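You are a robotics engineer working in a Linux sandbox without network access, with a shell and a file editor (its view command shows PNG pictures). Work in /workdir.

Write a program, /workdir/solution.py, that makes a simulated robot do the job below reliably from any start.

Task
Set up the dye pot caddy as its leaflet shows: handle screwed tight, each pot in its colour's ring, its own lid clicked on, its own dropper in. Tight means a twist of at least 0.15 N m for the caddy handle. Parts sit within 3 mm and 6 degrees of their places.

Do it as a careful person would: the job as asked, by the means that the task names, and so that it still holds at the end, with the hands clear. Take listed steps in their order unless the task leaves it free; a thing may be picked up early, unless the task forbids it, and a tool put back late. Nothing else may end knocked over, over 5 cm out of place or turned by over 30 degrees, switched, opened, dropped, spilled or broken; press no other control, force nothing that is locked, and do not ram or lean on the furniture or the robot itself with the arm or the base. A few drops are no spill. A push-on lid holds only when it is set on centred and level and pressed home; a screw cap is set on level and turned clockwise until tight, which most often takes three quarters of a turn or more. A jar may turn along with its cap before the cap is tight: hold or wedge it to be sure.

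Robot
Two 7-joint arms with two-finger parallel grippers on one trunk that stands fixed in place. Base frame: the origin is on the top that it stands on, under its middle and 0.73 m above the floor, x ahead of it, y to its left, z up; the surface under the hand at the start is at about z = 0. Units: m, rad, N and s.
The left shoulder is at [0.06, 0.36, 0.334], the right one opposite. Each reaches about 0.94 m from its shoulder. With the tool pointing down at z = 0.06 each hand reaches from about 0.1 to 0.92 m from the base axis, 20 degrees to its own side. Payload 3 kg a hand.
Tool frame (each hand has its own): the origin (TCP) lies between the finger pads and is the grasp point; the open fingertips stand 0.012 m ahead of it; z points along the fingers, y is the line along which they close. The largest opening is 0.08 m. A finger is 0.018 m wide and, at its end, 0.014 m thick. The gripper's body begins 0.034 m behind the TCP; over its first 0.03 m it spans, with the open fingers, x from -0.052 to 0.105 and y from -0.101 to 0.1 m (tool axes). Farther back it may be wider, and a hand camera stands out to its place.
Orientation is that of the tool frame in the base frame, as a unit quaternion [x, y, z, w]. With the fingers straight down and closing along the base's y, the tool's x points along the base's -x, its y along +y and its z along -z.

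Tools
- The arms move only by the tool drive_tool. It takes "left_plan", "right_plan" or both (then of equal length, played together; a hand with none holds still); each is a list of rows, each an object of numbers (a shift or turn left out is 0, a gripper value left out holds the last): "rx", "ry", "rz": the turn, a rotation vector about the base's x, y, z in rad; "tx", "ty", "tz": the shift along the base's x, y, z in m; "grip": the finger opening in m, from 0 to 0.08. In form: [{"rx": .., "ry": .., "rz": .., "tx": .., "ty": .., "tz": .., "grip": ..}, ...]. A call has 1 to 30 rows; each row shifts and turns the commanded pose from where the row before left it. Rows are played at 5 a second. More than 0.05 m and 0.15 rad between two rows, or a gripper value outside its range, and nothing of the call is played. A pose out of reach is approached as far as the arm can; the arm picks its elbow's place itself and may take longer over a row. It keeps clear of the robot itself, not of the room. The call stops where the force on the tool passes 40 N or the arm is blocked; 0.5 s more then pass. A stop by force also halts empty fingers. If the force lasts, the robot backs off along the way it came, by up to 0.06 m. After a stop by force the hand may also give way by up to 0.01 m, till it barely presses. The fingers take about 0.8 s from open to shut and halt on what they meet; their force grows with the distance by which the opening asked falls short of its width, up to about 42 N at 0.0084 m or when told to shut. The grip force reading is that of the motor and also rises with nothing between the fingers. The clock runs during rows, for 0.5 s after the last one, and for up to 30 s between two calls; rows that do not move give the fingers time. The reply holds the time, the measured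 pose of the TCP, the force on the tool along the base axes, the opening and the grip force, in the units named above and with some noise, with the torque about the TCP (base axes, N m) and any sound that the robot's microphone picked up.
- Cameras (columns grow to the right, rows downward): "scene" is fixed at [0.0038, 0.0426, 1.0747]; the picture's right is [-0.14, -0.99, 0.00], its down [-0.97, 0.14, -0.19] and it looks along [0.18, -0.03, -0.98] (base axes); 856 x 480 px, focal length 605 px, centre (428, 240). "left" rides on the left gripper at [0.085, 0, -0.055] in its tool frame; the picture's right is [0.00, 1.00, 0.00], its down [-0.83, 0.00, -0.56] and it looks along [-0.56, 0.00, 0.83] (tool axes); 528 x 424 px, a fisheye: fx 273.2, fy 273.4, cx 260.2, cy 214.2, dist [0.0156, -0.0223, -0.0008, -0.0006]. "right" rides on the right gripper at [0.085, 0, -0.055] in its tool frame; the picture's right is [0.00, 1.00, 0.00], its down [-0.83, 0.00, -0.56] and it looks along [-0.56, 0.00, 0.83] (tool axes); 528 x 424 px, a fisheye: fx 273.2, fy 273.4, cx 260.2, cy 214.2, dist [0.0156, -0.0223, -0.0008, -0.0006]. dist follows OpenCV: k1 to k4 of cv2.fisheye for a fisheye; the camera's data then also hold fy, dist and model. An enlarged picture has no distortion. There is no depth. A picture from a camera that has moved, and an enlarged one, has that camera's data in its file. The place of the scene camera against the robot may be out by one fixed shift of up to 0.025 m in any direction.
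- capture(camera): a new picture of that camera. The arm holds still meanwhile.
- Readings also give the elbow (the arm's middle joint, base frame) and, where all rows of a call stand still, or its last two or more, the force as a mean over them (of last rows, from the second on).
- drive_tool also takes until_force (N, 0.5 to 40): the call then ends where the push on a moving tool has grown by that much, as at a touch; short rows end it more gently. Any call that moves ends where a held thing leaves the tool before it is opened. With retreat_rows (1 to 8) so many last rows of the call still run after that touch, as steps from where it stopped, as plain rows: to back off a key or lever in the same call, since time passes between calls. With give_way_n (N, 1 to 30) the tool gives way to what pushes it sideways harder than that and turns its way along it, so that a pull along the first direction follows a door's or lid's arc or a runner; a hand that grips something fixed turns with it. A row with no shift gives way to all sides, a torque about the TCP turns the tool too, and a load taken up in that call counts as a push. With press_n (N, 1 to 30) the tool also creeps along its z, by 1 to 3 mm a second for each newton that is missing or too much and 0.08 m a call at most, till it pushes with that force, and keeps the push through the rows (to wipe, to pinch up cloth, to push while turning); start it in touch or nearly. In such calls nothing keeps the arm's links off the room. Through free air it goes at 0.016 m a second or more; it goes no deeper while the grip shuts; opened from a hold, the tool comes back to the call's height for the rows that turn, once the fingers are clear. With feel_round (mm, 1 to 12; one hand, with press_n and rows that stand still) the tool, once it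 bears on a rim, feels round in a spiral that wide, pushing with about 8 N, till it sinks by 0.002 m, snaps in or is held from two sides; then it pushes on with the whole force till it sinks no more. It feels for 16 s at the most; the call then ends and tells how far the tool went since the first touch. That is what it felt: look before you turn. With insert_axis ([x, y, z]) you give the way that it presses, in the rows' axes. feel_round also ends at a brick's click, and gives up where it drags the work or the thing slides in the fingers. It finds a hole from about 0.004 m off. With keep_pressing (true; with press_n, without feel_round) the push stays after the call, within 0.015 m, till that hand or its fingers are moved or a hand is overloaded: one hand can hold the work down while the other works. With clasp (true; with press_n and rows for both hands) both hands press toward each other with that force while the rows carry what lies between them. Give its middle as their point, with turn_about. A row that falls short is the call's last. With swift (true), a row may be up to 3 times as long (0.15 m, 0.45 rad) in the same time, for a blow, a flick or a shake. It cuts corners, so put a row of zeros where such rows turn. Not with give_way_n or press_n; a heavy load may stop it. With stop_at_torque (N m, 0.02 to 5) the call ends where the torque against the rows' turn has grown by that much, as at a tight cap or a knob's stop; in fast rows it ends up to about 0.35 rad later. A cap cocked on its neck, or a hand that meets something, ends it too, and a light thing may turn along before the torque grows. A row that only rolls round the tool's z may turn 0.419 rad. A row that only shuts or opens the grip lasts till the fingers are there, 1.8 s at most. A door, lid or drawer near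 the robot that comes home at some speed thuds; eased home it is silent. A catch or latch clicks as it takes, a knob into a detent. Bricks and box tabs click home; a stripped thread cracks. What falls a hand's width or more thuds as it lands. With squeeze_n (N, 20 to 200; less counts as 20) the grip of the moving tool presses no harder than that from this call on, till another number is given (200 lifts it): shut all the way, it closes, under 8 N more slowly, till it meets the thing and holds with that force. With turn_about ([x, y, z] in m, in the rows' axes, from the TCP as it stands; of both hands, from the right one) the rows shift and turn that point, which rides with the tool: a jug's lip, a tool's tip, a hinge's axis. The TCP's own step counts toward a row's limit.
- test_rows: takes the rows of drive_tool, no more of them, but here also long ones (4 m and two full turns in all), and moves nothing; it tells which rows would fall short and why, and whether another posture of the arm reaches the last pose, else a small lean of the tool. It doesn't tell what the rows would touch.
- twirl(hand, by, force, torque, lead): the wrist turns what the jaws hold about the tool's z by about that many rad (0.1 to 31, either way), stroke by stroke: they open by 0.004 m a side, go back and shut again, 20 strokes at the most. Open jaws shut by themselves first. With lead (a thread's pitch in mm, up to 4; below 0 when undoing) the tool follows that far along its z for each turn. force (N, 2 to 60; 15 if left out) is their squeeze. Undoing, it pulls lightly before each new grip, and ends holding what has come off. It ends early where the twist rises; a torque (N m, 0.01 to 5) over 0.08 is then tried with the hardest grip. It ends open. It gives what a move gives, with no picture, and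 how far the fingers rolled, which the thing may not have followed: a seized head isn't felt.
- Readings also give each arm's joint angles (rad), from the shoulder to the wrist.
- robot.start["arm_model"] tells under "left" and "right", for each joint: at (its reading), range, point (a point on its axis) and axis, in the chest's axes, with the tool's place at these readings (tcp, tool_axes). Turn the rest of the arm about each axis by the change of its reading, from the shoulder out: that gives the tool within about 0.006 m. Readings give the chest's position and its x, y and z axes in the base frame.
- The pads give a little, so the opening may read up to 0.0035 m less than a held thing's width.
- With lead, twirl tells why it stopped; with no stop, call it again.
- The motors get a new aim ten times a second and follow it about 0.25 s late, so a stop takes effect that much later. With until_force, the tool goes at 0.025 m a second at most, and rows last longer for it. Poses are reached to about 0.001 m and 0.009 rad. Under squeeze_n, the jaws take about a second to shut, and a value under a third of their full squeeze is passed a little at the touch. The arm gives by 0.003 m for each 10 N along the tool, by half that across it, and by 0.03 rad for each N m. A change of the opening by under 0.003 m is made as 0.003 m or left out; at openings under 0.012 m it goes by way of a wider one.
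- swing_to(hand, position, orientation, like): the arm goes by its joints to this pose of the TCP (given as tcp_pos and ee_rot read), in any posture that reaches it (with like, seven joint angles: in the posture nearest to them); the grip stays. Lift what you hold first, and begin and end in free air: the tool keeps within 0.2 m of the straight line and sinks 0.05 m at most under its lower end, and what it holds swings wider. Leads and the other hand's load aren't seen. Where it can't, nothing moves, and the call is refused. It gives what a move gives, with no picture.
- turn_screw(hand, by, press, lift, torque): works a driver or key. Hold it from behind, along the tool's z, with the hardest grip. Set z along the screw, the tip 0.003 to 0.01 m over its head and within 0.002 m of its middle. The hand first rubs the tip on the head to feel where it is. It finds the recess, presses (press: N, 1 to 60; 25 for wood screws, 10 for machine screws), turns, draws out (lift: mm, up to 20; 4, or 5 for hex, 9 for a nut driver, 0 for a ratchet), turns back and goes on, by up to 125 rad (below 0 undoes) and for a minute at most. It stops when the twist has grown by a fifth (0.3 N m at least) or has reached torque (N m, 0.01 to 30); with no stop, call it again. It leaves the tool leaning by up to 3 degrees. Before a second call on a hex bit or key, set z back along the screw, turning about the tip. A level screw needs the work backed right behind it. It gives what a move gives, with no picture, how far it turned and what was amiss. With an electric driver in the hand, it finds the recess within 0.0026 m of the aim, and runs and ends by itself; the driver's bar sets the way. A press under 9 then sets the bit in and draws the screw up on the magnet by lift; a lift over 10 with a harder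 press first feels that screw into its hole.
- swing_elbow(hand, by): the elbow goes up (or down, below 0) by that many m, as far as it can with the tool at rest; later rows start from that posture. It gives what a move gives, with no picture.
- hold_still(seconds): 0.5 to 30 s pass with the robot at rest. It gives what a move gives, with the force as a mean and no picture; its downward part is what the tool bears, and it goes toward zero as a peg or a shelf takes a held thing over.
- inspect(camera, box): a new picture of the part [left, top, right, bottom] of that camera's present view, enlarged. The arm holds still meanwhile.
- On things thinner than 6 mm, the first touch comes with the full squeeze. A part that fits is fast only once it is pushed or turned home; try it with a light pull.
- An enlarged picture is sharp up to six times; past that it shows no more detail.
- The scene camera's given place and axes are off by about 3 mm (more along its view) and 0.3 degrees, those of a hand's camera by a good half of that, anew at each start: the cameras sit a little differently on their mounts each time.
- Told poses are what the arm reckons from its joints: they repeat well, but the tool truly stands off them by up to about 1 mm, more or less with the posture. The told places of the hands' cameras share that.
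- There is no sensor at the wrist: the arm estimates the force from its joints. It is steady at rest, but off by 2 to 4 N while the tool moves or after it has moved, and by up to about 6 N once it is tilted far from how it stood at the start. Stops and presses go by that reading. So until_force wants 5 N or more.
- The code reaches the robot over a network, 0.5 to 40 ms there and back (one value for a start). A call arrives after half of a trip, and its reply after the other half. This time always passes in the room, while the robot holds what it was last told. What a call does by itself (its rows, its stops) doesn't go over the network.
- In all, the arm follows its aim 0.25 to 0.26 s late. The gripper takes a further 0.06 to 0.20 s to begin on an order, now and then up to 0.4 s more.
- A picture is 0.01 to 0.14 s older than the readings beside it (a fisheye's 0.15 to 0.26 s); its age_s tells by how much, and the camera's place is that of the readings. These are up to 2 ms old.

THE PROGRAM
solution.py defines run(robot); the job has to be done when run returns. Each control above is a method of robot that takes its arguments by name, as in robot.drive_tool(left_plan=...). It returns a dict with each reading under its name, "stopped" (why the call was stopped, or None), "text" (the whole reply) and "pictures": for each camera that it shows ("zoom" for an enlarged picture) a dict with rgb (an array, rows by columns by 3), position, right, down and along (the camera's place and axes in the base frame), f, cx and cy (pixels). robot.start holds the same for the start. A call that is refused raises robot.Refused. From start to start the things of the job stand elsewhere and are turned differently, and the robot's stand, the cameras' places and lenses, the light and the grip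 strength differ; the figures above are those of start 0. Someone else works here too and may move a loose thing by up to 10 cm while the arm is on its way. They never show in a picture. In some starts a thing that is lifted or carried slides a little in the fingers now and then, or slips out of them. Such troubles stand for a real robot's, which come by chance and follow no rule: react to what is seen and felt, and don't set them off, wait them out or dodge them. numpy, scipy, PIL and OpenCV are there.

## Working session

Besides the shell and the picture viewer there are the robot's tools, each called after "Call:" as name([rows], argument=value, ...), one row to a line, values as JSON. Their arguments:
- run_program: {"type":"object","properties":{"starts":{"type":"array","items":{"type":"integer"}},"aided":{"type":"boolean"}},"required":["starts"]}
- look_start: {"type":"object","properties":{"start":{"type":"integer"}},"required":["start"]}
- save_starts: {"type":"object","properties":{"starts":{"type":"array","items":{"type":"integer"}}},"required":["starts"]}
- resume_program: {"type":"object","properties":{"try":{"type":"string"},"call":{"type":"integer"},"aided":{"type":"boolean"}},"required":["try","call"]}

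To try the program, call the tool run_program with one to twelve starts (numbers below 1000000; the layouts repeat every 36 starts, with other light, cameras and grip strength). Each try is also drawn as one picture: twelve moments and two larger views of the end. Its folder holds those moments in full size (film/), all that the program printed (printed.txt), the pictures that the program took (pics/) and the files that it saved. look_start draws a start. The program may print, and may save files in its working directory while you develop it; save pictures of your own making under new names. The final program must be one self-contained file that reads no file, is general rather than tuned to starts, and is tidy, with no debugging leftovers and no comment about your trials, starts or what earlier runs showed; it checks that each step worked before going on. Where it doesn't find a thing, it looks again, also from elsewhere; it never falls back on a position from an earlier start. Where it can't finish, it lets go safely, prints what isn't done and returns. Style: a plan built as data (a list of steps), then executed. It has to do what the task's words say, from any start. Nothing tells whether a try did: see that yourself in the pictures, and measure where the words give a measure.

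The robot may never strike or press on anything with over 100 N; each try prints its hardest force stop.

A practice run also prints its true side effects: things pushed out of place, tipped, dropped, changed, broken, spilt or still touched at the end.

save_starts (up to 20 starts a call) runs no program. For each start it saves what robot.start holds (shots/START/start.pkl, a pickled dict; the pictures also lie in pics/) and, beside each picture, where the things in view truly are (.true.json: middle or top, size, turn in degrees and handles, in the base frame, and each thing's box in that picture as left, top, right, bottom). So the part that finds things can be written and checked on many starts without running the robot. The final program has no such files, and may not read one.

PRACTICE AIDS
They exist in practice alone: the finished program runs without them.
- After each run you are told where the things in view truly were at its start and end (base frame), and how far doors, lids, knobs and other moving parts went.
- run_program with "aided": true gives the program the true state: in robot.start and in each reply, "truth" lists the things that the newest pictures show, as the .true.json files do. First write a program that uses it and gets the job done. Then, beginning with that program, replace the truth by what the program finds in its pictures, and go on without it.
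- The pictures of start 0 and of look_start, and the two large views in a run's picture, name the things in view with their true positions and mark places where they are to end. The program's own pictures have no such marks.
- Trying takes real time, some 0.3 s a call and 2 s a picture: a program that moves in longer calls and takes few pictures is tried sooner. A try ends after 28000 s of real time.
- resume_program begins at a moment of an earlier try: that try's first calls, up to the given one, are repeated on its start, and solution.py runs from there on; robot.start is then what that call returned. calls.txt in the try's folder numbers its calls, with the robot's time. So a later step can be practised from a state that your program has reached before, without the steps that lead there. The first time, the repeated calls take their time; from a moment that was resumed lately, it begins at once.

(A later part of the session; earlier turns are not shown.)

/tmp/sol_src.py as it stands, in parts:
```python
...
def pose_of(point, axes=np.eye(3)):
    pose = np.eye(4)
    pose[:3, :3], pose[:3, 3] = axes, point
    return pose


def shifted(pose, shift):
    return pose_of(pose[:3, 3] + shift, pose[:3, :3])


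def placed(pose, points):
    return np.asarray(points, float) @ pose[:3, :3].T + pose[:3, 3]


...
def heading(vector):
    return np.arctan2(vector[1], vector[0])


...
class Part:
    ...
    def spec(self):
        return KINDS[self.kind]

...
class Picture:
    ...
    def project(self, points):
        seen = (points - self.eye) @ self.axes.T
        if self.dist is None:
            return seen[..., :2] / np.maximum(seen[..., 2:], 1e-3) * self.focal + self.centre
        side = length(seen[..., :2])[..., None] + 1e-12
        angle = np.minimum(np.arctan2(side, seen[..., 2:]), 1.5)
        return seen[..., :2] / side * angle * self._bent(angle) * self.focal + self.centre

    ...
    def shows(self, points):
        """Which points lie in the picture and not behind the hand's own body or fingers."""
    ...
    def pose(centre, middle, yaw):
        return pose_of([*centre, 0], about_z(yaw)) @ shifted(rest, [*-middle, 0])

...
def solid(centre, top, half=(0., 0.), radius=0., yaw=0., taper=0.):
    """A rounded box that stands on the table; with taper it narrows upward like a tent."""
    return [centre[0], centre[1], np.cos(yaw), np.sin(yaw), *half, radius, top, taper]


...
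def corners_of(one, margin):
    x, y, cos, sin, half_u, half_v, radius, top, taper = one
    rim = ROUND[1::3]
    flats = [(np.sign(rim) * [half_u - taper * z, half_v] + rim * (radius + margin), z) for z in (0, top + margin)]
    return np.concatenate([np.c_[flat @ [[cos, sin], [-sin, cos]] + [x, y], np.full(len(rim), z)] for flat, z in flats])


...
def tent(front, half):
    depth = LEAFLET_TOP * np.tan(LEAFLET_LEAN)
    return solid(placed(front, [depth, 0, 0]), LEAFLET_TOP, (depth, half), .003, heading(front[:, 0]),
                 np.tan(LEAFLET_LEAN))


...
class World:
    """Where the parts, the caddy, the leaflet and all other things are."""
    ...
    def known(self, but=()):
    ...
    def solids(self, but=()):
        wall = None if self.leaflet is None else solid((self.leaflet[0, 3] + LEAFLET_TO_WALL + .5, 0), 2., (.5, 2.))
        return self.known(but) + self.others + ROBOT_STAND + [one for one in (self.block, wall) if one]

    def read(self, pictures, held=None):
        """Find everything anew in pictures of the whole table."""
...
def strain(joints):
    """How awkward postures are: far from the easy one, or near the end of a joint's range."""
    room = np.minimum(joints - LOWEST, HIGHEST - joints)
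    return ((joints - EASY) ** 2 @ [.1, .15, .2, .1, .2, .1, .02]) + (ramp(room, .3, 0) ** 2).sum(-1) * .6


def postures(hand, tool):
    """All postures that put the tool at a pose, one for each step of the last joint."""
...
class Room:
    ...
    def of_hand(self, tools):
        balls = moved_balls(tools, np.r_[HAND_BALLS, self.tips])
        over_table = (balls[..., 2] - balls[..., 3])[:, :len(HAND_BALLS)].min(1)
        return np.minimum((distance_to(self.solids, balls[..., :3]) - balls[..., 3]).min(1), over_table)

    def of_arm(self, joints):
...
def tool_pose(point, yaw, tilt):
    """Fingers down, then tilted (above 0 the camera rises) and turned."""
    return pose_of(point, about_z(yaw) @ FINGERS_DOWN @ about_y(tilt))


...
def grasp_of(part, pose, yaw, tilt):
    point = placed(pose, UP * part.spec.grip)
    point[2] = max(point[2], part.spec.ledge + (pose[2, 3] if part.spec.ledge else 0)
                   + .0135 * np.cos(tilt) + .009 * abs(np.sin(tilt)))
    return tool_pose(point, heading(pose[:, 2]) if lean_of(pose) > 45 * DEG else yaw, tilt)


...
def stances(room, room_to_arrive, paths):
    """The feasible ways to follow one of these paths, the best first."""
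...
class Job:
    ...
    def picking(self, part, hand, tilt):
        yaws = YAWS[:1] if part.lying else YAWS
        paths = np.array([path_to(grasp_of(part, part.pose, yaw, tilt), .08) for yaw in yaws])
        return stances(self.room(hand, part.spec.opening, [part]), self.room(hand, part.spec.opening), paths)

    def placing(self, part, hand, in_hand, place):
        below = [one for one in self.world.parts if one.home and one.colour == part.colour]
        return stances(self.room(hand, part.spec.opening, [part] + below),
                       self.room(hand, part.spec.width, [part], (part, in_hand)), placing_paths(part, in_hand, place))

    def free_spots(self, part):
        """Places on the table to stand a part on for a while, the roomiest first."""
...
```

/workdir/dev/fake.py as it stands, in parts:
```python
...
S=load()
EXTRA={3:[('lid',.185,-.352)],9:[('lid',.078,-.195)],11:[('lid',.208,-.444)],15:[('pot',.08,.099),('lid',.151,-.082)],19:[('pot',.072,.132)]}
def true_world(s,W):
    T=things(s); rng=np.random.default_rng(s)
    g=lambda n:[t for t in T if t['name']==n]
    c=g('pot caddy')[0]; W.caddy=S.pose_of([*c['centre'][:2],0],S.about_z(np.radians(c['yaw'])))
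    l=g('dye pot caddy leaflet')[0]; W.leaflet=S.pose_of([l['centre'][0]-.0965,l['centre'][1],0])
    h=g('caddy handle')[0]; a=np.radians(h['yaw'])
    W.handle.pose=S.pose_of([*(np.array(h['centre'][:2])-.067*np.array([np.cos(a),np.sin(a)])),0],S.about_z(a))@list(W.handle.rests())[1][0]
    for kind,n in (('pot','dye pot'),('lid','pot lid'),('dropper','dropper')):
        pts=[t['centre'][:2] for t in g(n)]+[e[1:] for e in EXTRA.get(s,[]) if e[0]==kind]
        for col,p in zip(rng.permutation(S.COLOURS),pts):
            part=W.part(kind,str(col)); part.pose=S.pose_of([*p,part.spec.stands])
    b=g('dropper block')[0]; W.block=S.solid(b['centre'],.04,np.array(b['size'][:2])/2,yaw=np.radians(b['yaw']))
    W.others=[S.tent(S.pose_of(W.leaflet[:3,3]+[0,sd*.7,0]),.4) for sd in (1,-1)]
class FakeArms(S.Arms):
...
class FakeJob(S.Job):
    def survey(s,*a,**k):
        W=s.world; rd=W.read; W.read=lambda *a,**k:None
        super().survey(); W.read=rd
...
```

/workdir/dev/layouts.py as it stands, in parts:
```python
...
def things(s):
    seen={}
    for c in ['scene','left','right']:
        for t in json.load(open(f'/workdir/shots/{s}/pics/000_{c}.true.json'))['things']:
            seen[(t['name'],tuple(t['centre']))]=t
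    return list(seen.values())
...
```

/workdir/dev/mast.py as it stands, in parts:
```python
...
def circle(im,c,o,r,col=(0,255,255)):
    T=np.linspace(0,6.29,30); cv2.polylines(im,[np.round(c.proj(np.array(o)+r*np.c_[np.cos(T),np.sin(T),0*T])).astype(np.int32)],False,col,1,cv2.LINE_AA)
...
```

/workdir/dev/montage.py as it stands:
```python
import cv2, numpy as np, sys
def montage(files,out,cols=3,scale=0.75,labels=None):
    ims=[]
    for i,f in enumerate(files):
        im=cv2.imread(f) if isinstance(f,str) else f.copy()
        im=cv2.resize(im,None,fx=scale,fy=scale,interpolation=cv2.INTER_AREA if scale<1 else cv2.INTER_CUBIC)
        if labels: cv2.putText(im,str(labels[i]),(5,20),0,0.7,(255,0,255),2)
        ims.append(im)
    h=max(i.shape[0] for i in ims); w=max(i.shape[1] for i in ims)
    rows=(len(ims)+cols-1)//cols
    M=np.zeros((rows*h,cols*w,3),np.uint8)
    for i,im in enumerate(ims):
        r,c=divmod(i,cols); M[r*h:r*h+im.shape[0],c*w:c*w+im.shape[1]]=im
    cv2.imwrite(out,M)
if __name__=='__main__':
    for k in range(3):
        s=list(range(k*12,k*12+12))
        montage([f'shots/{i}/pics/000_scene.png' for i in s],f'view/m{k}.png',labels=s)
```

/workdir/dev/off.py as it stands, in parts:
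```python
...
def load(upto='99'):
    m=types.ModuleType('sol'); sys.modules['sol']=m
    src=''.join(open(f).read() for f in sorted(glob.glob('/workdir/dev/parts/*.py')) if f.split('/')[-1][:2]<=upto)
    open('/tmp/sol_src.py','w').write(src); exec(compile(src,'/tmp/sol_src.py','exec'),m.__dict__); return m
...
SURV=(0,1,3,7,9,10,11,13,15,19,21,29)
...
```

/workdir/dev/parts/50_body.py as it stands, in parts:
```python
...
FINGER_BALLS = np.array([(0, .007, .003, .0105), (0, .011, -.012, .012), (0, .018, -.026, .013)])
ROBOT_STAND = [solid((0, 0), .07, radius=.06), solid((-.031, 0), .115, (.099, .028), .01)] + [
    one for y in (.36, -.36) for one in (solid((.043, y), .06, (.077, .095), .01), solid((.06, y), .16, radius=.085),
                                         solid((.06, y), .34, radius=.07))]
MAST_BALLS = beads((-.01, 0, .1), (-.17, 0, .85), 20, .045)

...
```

```bash
cd /workdir && cat > /tmp/h1.py <<'EOF'
import sys; sys.path.insert(0,'dev')
from fake import *
for s in map(int,sys.argv[1:]):
    start=pickle.load(open(f'/workdir/shots/{s}/start.pkl','rb'))
    class R: pass
    R.start=start; job=FakeJob(R); job.arms=FakeArms(start); W=job.world; true_world(s,W); W.others=[]
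    h=W.handle; o=[]
    for t in (-20,0,15,25,35,45,55):
        o.append(''.join(hd[0] if job.picking(h,hd,t*S.DEG) else '-' for hd in S.HANDS))
    sp=job.free_spots(h); o2=[]
    for t in (0,15,25,35,45):
        ih=np.linalg.inv(S.grasp_of(h,h.pose,0,t*S.DEG))@h.pose
        o2.append('/'.join(str(sum(bool(job.placing(h,hd,ih,p)) for p in sp)) for hd in S.HANDS))
    print(s,S.placed(h.pose,[0,0,.119])[:2].round(2),'%4.0f'%np.degrees(S.heading(h.pose[:,2])),*o,'|',len(sp),*o2,flush=True)
EOF
export OMP_NUM_THREADS=1 OPENBLAS_NUM_THREADS=1; (python /tmp/h1.py $(seq 0 17) > /tmp/a.txt 2>&1 & python /tmp/h1.py $(seq 18 35) > /tmp/b.txt 2>&1; wait); cat /tmp/a.txt /tmp/b.txt
```

```text
0 [ 0.41 -0.35]   63 -r lr lr lr -- -- -- | 6 0/0 5/3 5/4 5/4 5/5
1 [ 0.47 -0.25]   85 -r lr -- -- -- -- -- | 6 0/0 5/6 5/6 6/6 6/6
2 [ 0.5  -0.39]    0 -r -r -r -r -- -- -- | 6 0/0 5/4 5/5 5/5 5/5
3 [ 0.4  -0.43]    3 -r -r -r -- -- -- -- | 6 0/0 6/6 6/6 6/6 6/6
4 [ 0.34 -0.29]   77 l- l- lr lr lr lr -- | 6 0/0 6/5 6/5 6/5 6/5
5 [ 0.21 -0.23]  -45 -- -- -- -- -- -- -- | 6 0/0 5/4 5/4 5/5 5/5
6 [ 0.45 -0.27]   79 -- -- -- -- -- -- -- | 6 0/0 5/5 5/5 5/5 5/5
7 [ 0.48 -0.4 ]  -11 -r -r -r -r -r -r -- | 6 0/0 5/5 5/5 5/5 5/5
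8 [ 0.47 -0.21]   84 lr lr lr lr lr -- -- | 6 0/0 5/6 5/6 5/6 5/6
9 [ 0.43 -0.01]  100 -- -- lr lr lr -- -- | 6 0/0 6/6 6/6 6/6 6/6
10 [0.43 0.07]   92 -- -- -- -- -- -- -- | 6 0/0 6/6 6/6 6/6 6/6
11 [ 0.48 -0.43]  115 -r -r -- -- -- -- -- | 6 0/0 6/4 6/5 6/5 6/5
12 [ 0.2  -0.26]  -42 -- -- -- -- -- -- -- | 6 0/0 5/4 5/5 5/5 5/5
13 [ 0.53 -0.26] -155 -r lr lr lr lr lr lr | 6 0/0 5/6 5/6 5/6 5/6
14 [ 0.39 -0.19]    0 -- -- -- -- -- -- -- | 6 0/0 5/5 5/5 5/5 5/5
15 [ 0.33 -0.19]   86 lr lr -- -- -- -- -- | 6 0/0 6/6 6/6 6/6 6/6
16 [ 0.43 -0.4 ]  158 -- -- -- -- -- -- -- | 6 0/0 5/6 5/6 5/6 5/6
17 [ 0.48 -0.18]  161 -- lr lr lr lr -- -- | 6 0/0 5/6 5/6 5/6 5/6
18 [ 0.38 -0.17]  180 -- -- -- -- -- -- -- | 6 0/0 5/5 5/5 5/5 5/5
19 [ 0.38 -0.2 ]  174 -- lr lr lr lr -- -- | 6 0/0 6/6 6/6 6/6 6/6
20 [ 0.46 -0.27]  121 -- -- -- -- -- -- -- | 6 0/0 5/5 5/6 5/6 5/6
21 [ 0.14 -0.14]   91 -- -- l- lr -- -- -- | 6 0/0 6/6 6/6 6/6 6/6
22 [ 0.34 -0.29] -103 lr -- -- -- -- -- -- | 6 0/0 6/3 6/4 6/5 6/4
23 [ 0.27 -0.3 ]  -96 l- -- -- -- -- -- -- | 6 0/0 5/5 5/5 5/5 5/5
24 [ 0.4  -0.08] -120 lr lr -- -- -- -- -- | 6 0/0 5/6 5/6 5/6 5/6
25 [ 0.56 -0.42]  -63 -- -r -r -r -r -r -r | 6 0/0 5/5 5/5 5/5 5/5
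26 [ 0.06 -0.09]  146 -- -- -- -- -- -- -- | 6 0/0 5/5 5/6 5/6 5/6
27 [ 0.21 -0.17]   20 -- -- -- -- -- -- -- | 6 0/0 5/5 5/5 5/5 5/5
28 [ 0.25 -0.28]  179 l- -- -- -- -- -- -- | 6 0/0 6/5 6/4 6/5 6/5
29 [ 0.46 -0.23]  -41 -- -- -- -- -- -- -- | 6 0/0 6/5 6/6 6/6 6/5
30 [ 0.43 -0.24]  -55 lr lr lr -r -r -r -r | 6 0/0 6/6 6/6 6/6 6/6
31 [ 0.56 -0.29]   46 -r -r -- -- -- -- -- | 6 0/0 6/6 6/6 6/6 6/6
32 [ 0.2  -0.09]  -89 lr lr lr lr lr -- -- | 6 0/0 6/6 6/6 6/6 6/6
33 [ 0.1  -0.12] -151 -- -- -- -- -- -- -- | 6 0/0 6/6 6/6 6/6 6/6
34 [ 0.22 -0.42]  -93 -- -- -- -- -- -- -- | 6 0/0 6/5 6/5 6/5 6/5
35 [ 0.42 -0.2 ]    7 lr lr lr lr lr -- -- | 6 0/0 5/6 5/6 5/6 5/6
```

```bash
cd /workdir && cat > /tmp/mkw.py <<'EOF'
import sys; sys.path.insert(0,'dev')
from fake import *
out={}
for s in SURV:
    W=S.World(); W.read(survey(S,s)); out[s]=W.others
    print(s,W.leaflet[:2,3].round(3),'tent edges',round(W.others[0][1]-.4,2),round(W.others[1][1]+.4,2),[ (t['centre'][:2],t['size']) for t in things(s) if 'leaflet' in t['name']])
pickle.dump(out,open('dev/others.pkl','wb'))
EOF
python /tmp/mkw.py; python - <<'EOF'
import sys; sys.path.insert(0,'/workdir/dev')
from layouts import things
for s in range(36):
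    T=things(s); l=[t for t in T if 'leaflet' in t['name']][0]['centre']
    print(s,'leaf front %.3f y %.2f'%(l[0]-.0965,l[1]),[(t['name'][-3:],round(t['centre'][0],2),round(t['centre'][1],2)) for t in T if t['centre'][0]>.5 and t['name'] in('dye pot','pot lid','dropper block')])
EOF
```

```text
0 [ 0.479 -0.103] tent edges 0.62 -0.59 [([0.576, -0.103], [0.42, 0.193, 0.265])]
1 [ 0.526 -0.011] tent edges 0.67 -0.58 [([0.624, -0.01], [0.42, 0.193, 0.265])]
3 [ 0.501 -0.066] tent edges 0.54 -0.66 [([0.599, -0.071], [0.42, 0.193, 0.265])]
7 [ 0.521 -0.026] tent edges 0.66 -0.62 [([0.617, -0.026], [0.42, 0.193, 0.265])]
9 [0.526 0.171] tent edges 0.77 -0.43 [([0.625, 0.171], [0.42, 0.193, 0.265])]
10 [0.475 0.139] tent edges 0.8 -0.39 [([0.574, 0.14], [0.42, 0.193, 0.265])]
11 [ 0.476 -0.136] tent edges 0.53 -0.67 [([0.574, -0.137], [0.42, 0.193, 0.265])]
13 [0.52  0.079] tent edges 0.71 -0.57 [([0.617, 0.078], [0.42, 0.193, 0.265])]
15 [0.444 0.071] tent edges 0.71 -0.49 [([0.541, 0.073], [0.42, 0.193, 0.265])]
19 [ 0.527 -0.112] tent edges 0.57 -0.69 [([0.624, -0.11], [0.42, 0.193, 0.265])]
21 [0.476 0.141] tent edges 0.81 -0.4 [([0.574, 0.14], [0.42, 0.193, 0.265])]
29 [0.477 0.04 ] tent edges 0.72 -0.54 [([0.574, 0.04], [0.42, 0.193, 0.265])]
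0 leaf front 0.479 y -0.10 []
1 leaf front 0.527 y -0.01 [('lid', 0.57, -0.31)]
2 leaf front 0.515 y -0.07 [('pot', 0.56, 0.29)]
3 leaf front 0.502 y -0.07 []
4 leaf front 0.520 y -0.13 [('pot', 0.56, 0.18)]
5 leaf front 0.511 y -0.02 []
6 leaf front 0.527 y -0.11 []
7 leaf front 0.520 y -0.03 [('pot', 0.65, 0.27)]
8 leaf front 0.527 y 0.09 []
9 leaf front 0.528 y 0.17 []
10 leaf front 0.477 y 0.14 [('pot', 0.53, 0.45), ('lid', 0.5, -0.19)]
11 leaf front 0.477 y -0.14 [('pot', 0.57, 0.12)]
12 leaf front 0.529 y -0.05 []
13 leaf front 0.520 y 0.08 [('pot', 0.58, 0.35)]
14 leaf front 0.529 y 0.00 []
15 leaf front 0.445 y 0.07 [('pot', 0.54, 0.41)]
16 leaf front 0.523 y -0.13 [('pot', 0.5, 0.16)]
17 leaf front 0.506 y 0.08 [('pot', 0.54, -0.32)]
18 leaf front 0.514 y -0.04 [('lid', 0.54, 0.29)]
19 leaf front 0.527 y -0.11 []
20 leaf front 0.527 y -0.01 [('pot', 0.53, 0.4)]
21 leaf front 0.477 y 0.14 []
22 leaf front 0.505 y -0.10 []
23 leaf front 0.516 y 0.01 [('pot', 0.61, -0.29)]
24 leaf front 0.519 y -0.02 [('lid', 0.56, 0.32)]
25 leaf front 0.527 y -0.11 []
26 leaf front 0.477 y -0.01 [('pot', 0.58, 0.27)]
27 leaf front 0.528 y -0.10 []
28 leaf front 0.526 y -0.18 [('pot', 0.53, 0.13)]
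29 leaf front 0.477 y 0.04 [('lid', 0.51, 0.35)]
30 leaf front 0.508 y 0.08 []
31 leaf front 0.527 y -0.01 [('pot', 0.55, 0.36)]
32 leaf front 0.527 y 0.06 []
33 leaf front 0.518 y 0.09 [('pot', 0.54, -0.19)]
34 leaf front 0.528 y -0.09 []
35 leaf front 0.518 y 0.08 [('pot', 0.62, -0.23), ('lid', 0.57, 0.36)]
```

```bash
cd /workdir && python - <<'EOF'
import re
s=open('dev/fake.py').read()
s=s.replace("W.others=[S.tent(S.pose_of(W.leaflet[:3,3]+[0,sd*.7,0]),.4) for sd in (1,-1)]","W.others=OTHERS.get(s) or [S.tent(S.pose_of(W.leaflet[:3,3]+[0,sd*.95,0]),.4) for sd in (1,-1)]")
s=s.replace("def true_world","OTHERS=pickle.load(open('/workdir/dev/others.pkl','rb'))\ndef true_world")
s+='''
'''
open('dev/fake.py','w').write(s)
EOF
cat > /tmp/h2.py <<'EOF'
import sys; sys.path.insert(0,'dev')
from fake import *
def best(job,part,tilts=(0,-10,10,-20,20,-30,30,-40,40,-50,50)):
    res=[]
    for hand in S.HANDS:
        room=job.room(hand,part.spec.opening,[part])
        for t in tilts:
            for yaw in S.YAWS:
                T=S.grasp_of(part,part.pose,yaw,t*S.DEG); ch=room.of_hand(T[None])[0]
                if ch<-.004: continue
                q=S.postures(hand,T)[::3]
                if not len(q): continue
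                c=room.of_arm(q); k=np.argmax(c-.002*S.strain(q)); res.append((c[k],hand[0],t,int(round(yaw/S.DEG)),ch,S.strain(q[k:k+1])[0]))
    return sorted(res,reverse=True)
for s in map(int,sys.argv[1:]):
    start=pickle.load(open(f'/workdir/shots/{s}/start.pkl','rb'))
    class R: pass
    R.start=start; job=FakeJob(R); job.arms=FakeArms(start); W=job.world; true_world(s,W)
    W.handle.pose=None
    for part in W.parts[1:]:
        if part.pose is None: continue
        ok=False
        for t in (0,-10,10,-20,20,-30,30,-40,40):
            if any(job.picking(part,h,t*S.DEG) for h in S.HANDS): ok=True;break
        if not ok:
            r=best(job,part); print(s,part,part.pose[:2,3].round(3),*['%.0f:%s t%d y%d h%.0f s%.1f;'%(a*1e3,b,c,d,e*1e3,f) for a,b,c,d,e,f in r[:4]],flush=True)
        if part.kind=='dropper' or ok: part.pose=None
EOF
export OMP_NUM_THREADS=1 OPENBLAS_NUM_THREADS=1; (python /tmp/h2.py $(seq 0 17) > /tmp/a.txt 2>&1 & python /tmp/h2.py $(seq 18 35) > /tmp/b.txt 2>&1; wait); cat /tmp/a.txt /tmp/b.txt
```

```text
3 green lid [ 0.185 -0.352] 22:l t-30 y195 h22 s0.5; 22:r t-30 y195 h22 s2.5; 22:r t-30 y165 h22 s2.6; 22:r t-30 y180 h22 s2.6;
5 red lid [0.119 0.247] 3:r t-20 y105 h3 s0.2; 3:l t-20 y105 h3 s1.7; 3:r t-30 y105 h3 s0.3; 3:l t-30 y105 h3 s2.7;
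7 red lid [ 0.209 -0.392] 11:r t0 y165 h11 s2.0; 6:r t-10 y165 h6 s1.5; 3:r t0 y180 h3 s1.9; -1:r t10 y300 h-1 s1.7;
10 yellow lid [0.06  0.235] 8:r t-20 y90 h8 s0.4; 8:l t-20 y90 h8 s2.0; 8:r t-30 y90 h8 s1.2; 2:r t50 y270 h7 s2.4;
19 yellow lid [ 0.178 -0.419] 17:r t-20 y180 h17 s1.7; 16:r t-20 y165 h16 s1.8; 10:r t-30 y195 h10 s2.1; 8:r t-20 y195 h8 s1.6;
29 red lid [ 0.217 -0.331]
29 yellow lid [ 0.022 -0.155] 21:l t10 y300 h27 s0.9; 20:r t0 y60 h20 s2.7; 18:r t0 y120 h18 s1.4; 17:r t0 y315 h17 s1.4;
```

```bash
cd /workdir && cat > /tmp/pv.py <<'EOF'
import sys; sys.path.insert(0,'dev')
from fake import *
def plan_view(W,sc=560,size=(420,720)):
    im=np.full((*size,3),255,np.uint8); px=lambda p:np.int32(np.c_[size[1]/2-p[:,1]*sc,size[0]-40-p[:,0]*sc])
    for one in sorted(W.solids(),key=lambda o:o[7]):
        c=S.corners_of(one,0)[:16]; g=int(np.clip(235-one[7]*1300,60,255)); cv2.fillConvexPoly(im,cv2.convexHull(px(c)),(g,g,g) if one in W.known() else (255,g,g))
    for p in W.parts:
        if p.pose is not None: cv2.circle(im,tuple(px(S.placed(p.pose,[[0,0,p.spec.grip]]))[0]),4,dict(red=(0,0,255),green=(0,160,0),blue=(255,0,0),yellow=(0,200,255),wood=(40,90,140))[p.colour],-1)
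    return im
if __name__=='__main__':
    ims=[]; ss=list(map(int,sys.argv[1:]))
    for s in ss:
        W=S.World(); true_world(s,W); ims.append(plan_view(W))
    montage(ims,'view/t.png',cols=2,scale=1,labels=ss)
EOF
python /tmp/pv.py 5 7 29 26 10 33
```

```text
(no output)
```

View /workdir/view/t.png

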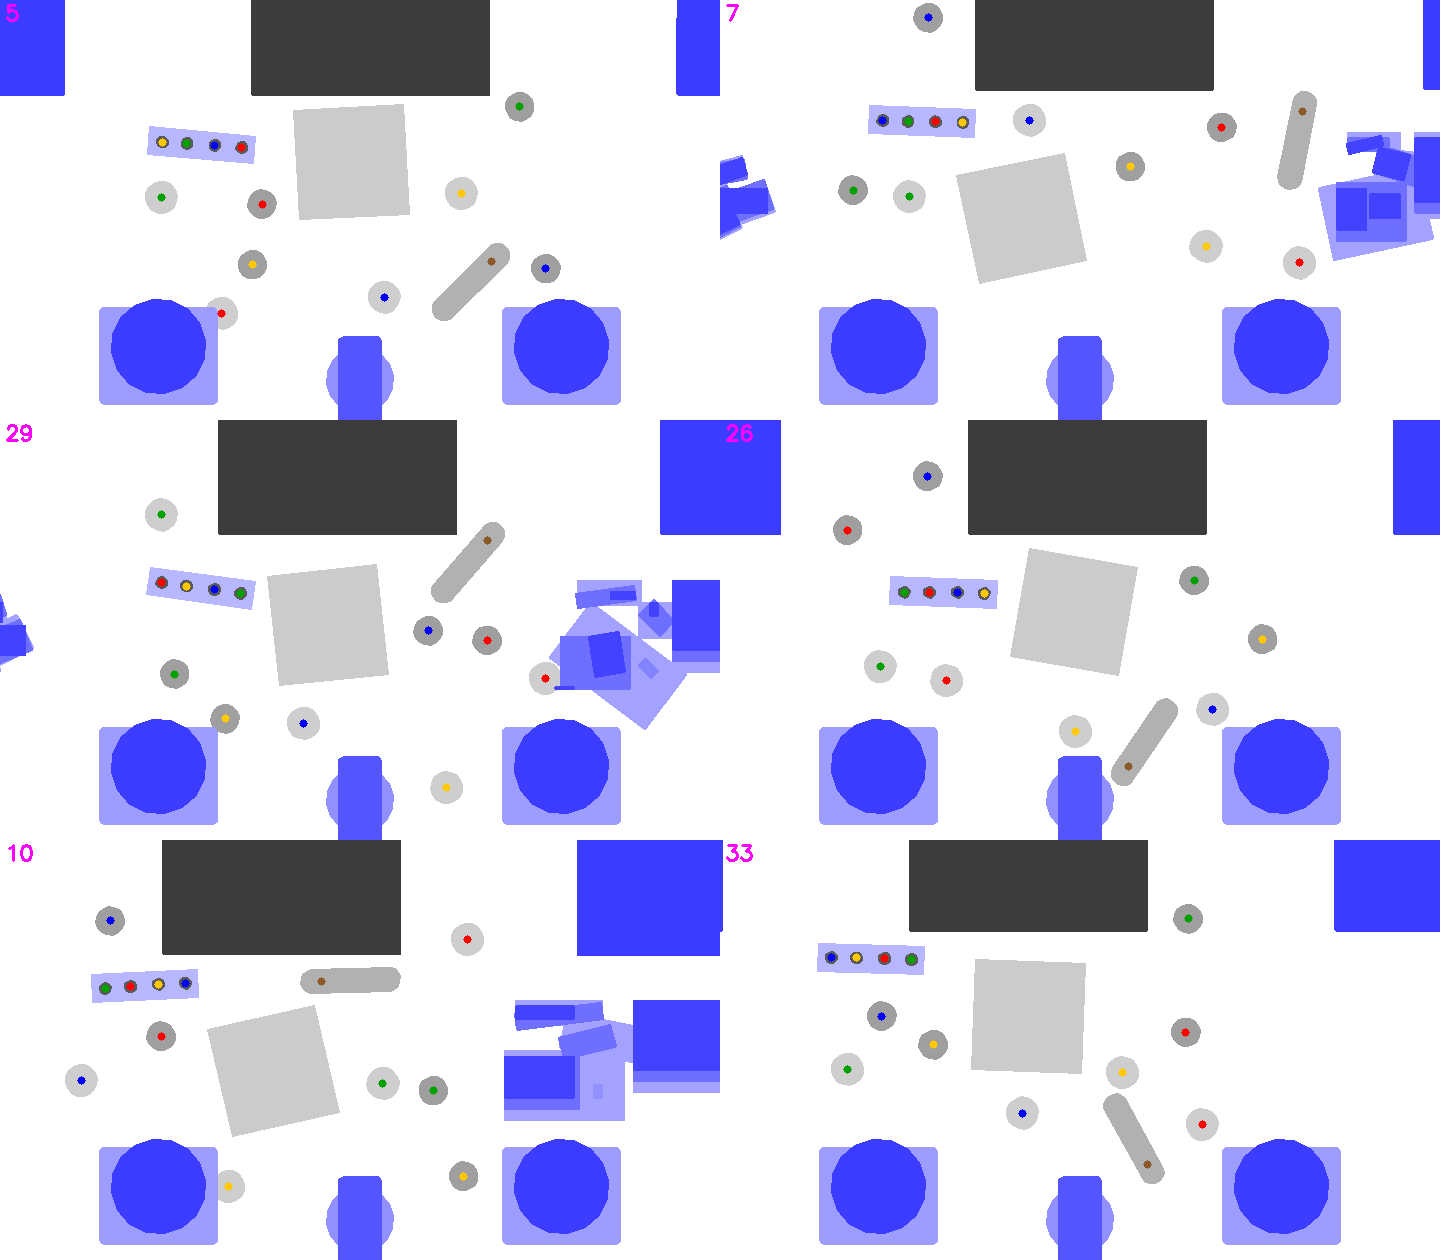

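```bash
cd /workdir && ls runs/013_start10/pics shots/10/pics | head -40; python - <<'EOF'
import sys; sys.path.insert(0,'/workdir/dev')
from off import *
S=load('50'); P=survey(S,10); ims=[]
for p in P:
    if p.shows(np.array([[.06,.235,.01]]))[0] or p.shows(np.array([[.06,-.27,.01]]))[0]:
        im=cv2.resize(p.rgb[...,::-1],None,fx=1.6,fy=1.6,interpolation=cv2.INTER_CUBIC)
        for one in S.ROBOT_STAND:
            c=S.corners_of(one,0)
            for half in (c[:16],c[16:]):
                if half[0,2]<.2: cv2.polylines(im,[np.int32((p.project(half)+.5)*1.6)],True,(255,0,255),1,cv2.LINE_AA)
        ims.append(im)
print(len(ims)); montage(ims[:4],'view/t.png',cols=2,scale=1)
EOF
```

```text
runs/013_start10/pics:
000_left.json
000_left.png
000_right.json
000_right.png
000_scene.json
000_scene.png
006_left.json
006_left.png
010_left.json
010_left.png
013_left.json
013_left.png
018_right.json
018_right.png
022_right.json
022_right.png
025_right.json
025_right.png

shots/10/pics:
000_left.json
000_left.png
000_left.true.json
000_right.json
000_right.png
000_right.true.json
000_scene.json
000_scene.png
000_scene.true.json
2
```

View /workdir/view/t.png

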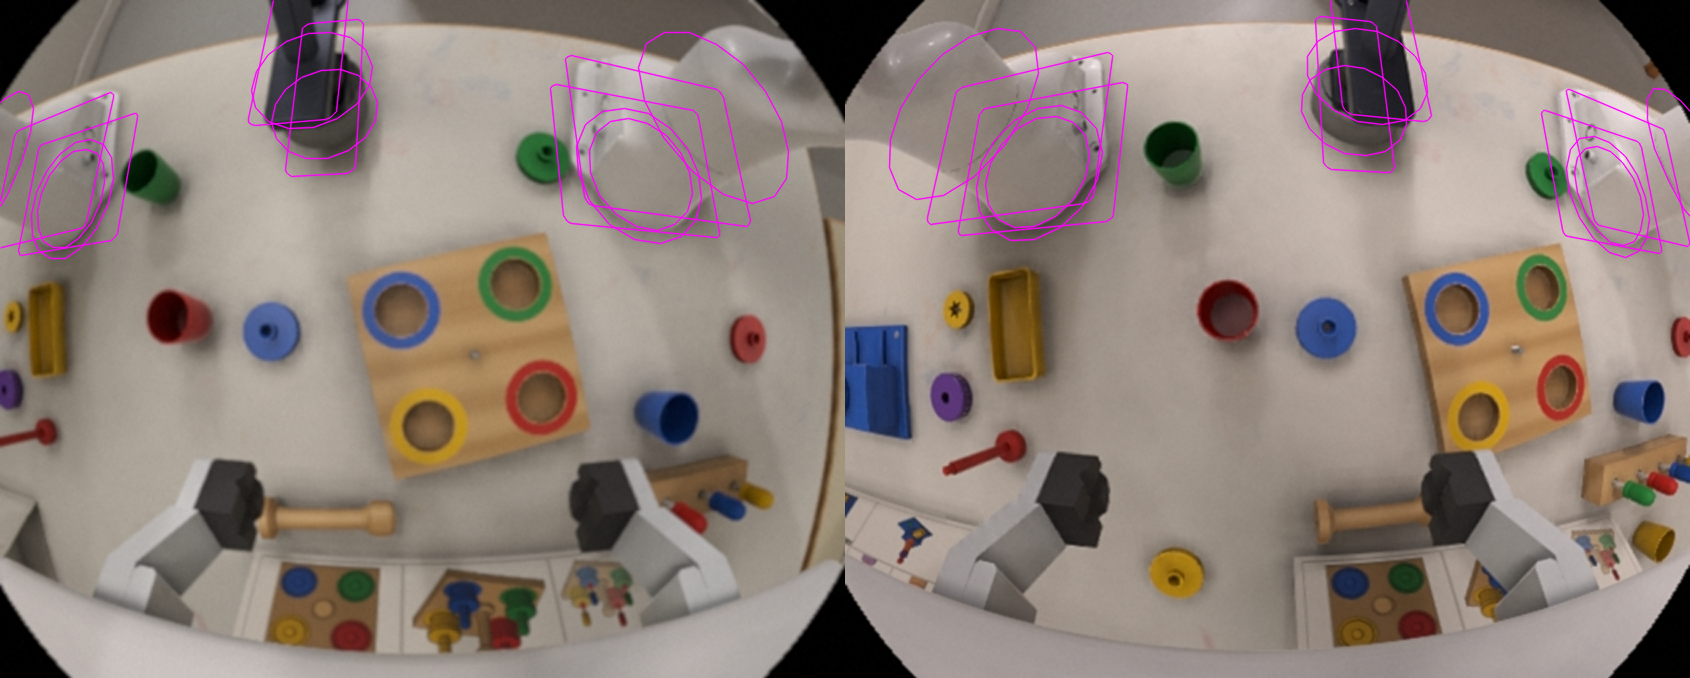

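```bash
cd /workdir && python - <<'EOF'
p='dev/parts/50_body.py'; s=open(p).read()
a=s.index("ROBOT_STAND = ["); b=s.index("MAST_BALLS")
s=s[:a]+'''ROBOT_STAND = [solid((0, 0), .07, radius=.055), solid((-.031, 0), .115, (.099, .028), .01)] + [
    one for y in (.36, -.36) for one in (solid((.022, y), .14, (.03, .04), .07, np.pi / 2, .2),
                                         solid((.06, y), .34, radius=.066))]
'''+s[b:]
open(p,'w').write(s)
EOF
cat > /tmp/h1.py <<'EOF'
import sys; sys.path.insert(0,'dev')
from fake import *
def paths(T):
    out=[]
    for d in (S.UP,-T[:3,2]):
        out.append([S.shifted(T,S.UP*.02+d*.06*k) for k in (1,.5,0)]+[T])
    return out
for s in map(int,sys.argv[1:]):
    start=pickle.load(open(f'/workdir/shots/{s}/start.pkl','rb'))
    class R: pass
    R.start=start; job=FakeJob(R); job.arms=FakeArms(start); W=job.world; true_world(s,W)
    h=W.handle; o=[]
    for g,op in ((.119,.052),(.08,.04),(.05,.04)):
      for flip in (0,1):
        w=''
        for t in (-20,0,20,35,50):
            T=S.tool_pose(S.placed(h.pose,[0,0,g]),S.heading(h.pose[:,2])+flip*np.pi,t*S.DEG)
            r=[bool(S.stances(job.room(hd,op,[h]),job.room(hd,op),np.array(paths(T)))) for hd in S.HANDS]
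            w+='.lr*'[r[0]+2*r[1]]
        o.append(w)
      o.append('|')
    print('%2d'%s,*o,flush=True)
EOF
export OMP_NUM_THREADS=1 OPENBLAS_NUM_THREADS=1; (python /tmp/h1.py $(seq 0 17) > /tmp/a.txt 2>&1 & python /tmp/h1.py $(seq 18 35) > /tmp/b.txt 2>&1; wait); cat /tmp/a.txt /tmp/b.txt
```

```text
 0 .**.. *lrr. | .r**. *.r.. | ..r** r.r.. |
 1 r*... .*rrr | r***. **rr. | .r**. *rrr. |
 2 rrr.. rrrr. | rrrr. rrr.. | ..rrr r.... |
 3 ..... ..... | ..... ..... | ..... ..... |
 4 ll*** ll..r | .l*** ll..r | rll** l..rr |
 5 *.... ..*.. | *l*.. *l*.l | llrrl rll.. |
 6 ..... ..... | r*... .*rrr | rr*.. *rrrr |
 7 ..rrr r.... | ..... ..... | ..... ..... |
 8 ****. .**rr | ***** ***rr | r**** **rrr |
 9 ..**. *.... | *.... ..*** | ****. ****. |
10 ..... ..... | ..... ..... | ..... ..... |
11 rr... .rr.. | .rr.. rr... | ...r. ..... |
12 ..... ..... | ..... ..... | ..... ..... |
13 r*l*. .*r.. | .rl*. lr... | ..*** *.... |
14 ..... ..... | l**.. .**** | l***. .***. |
15 .*... .l*.. | ..**. .l... | ..*** ..... |
16 ..... ..... | rrr.. .rr.. | ..rr. ..... |
17 .***. **... | ..... ..... | ..... ..... |
18 ..... ..... | ..... ..... | ..... .**.. |
19 .***. **... | ..... ..... | ..... ..... |
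20 ..... ....r | r*... .*rrr | rr**. *rrrr |
21 ..*.. r.... | ..... ..... | ..... ..... |
22 *.... ..*** | ll*r. ***** | *l**r ****. |
23 l.... .ll** | ll... .ll** | *l... ll*** |
24 **... .**** | ****. .***. | .***. .*... |
25 .rrrr rr... | ..rrr r.... | ....r ..... |
26 *.... ...ll | *.... ..*ll | **l.. .lll* |
27 ..... ..... | .ll** ll... | .ll** ll... |
28 l.... ..l*. | **... .**** | .lr.. .l**. |
29 ..... ..... | ..... ...*. | .*... .**.. |
30 ***rr ***** | .**rr ****. | .***r ****. |
31 rr... ..rrr | rrr.. .rrrr | rrr.. rrrrr |
32 ****. ***** | *l*** ***** | ***** ***** |
33 ..... ..... | ..... ...** | *l... ..**. |
34 ....r ..... | ..... ..... | ..... ..... |
35 ****. ***** | ****. ***** | ***** ***** |
```

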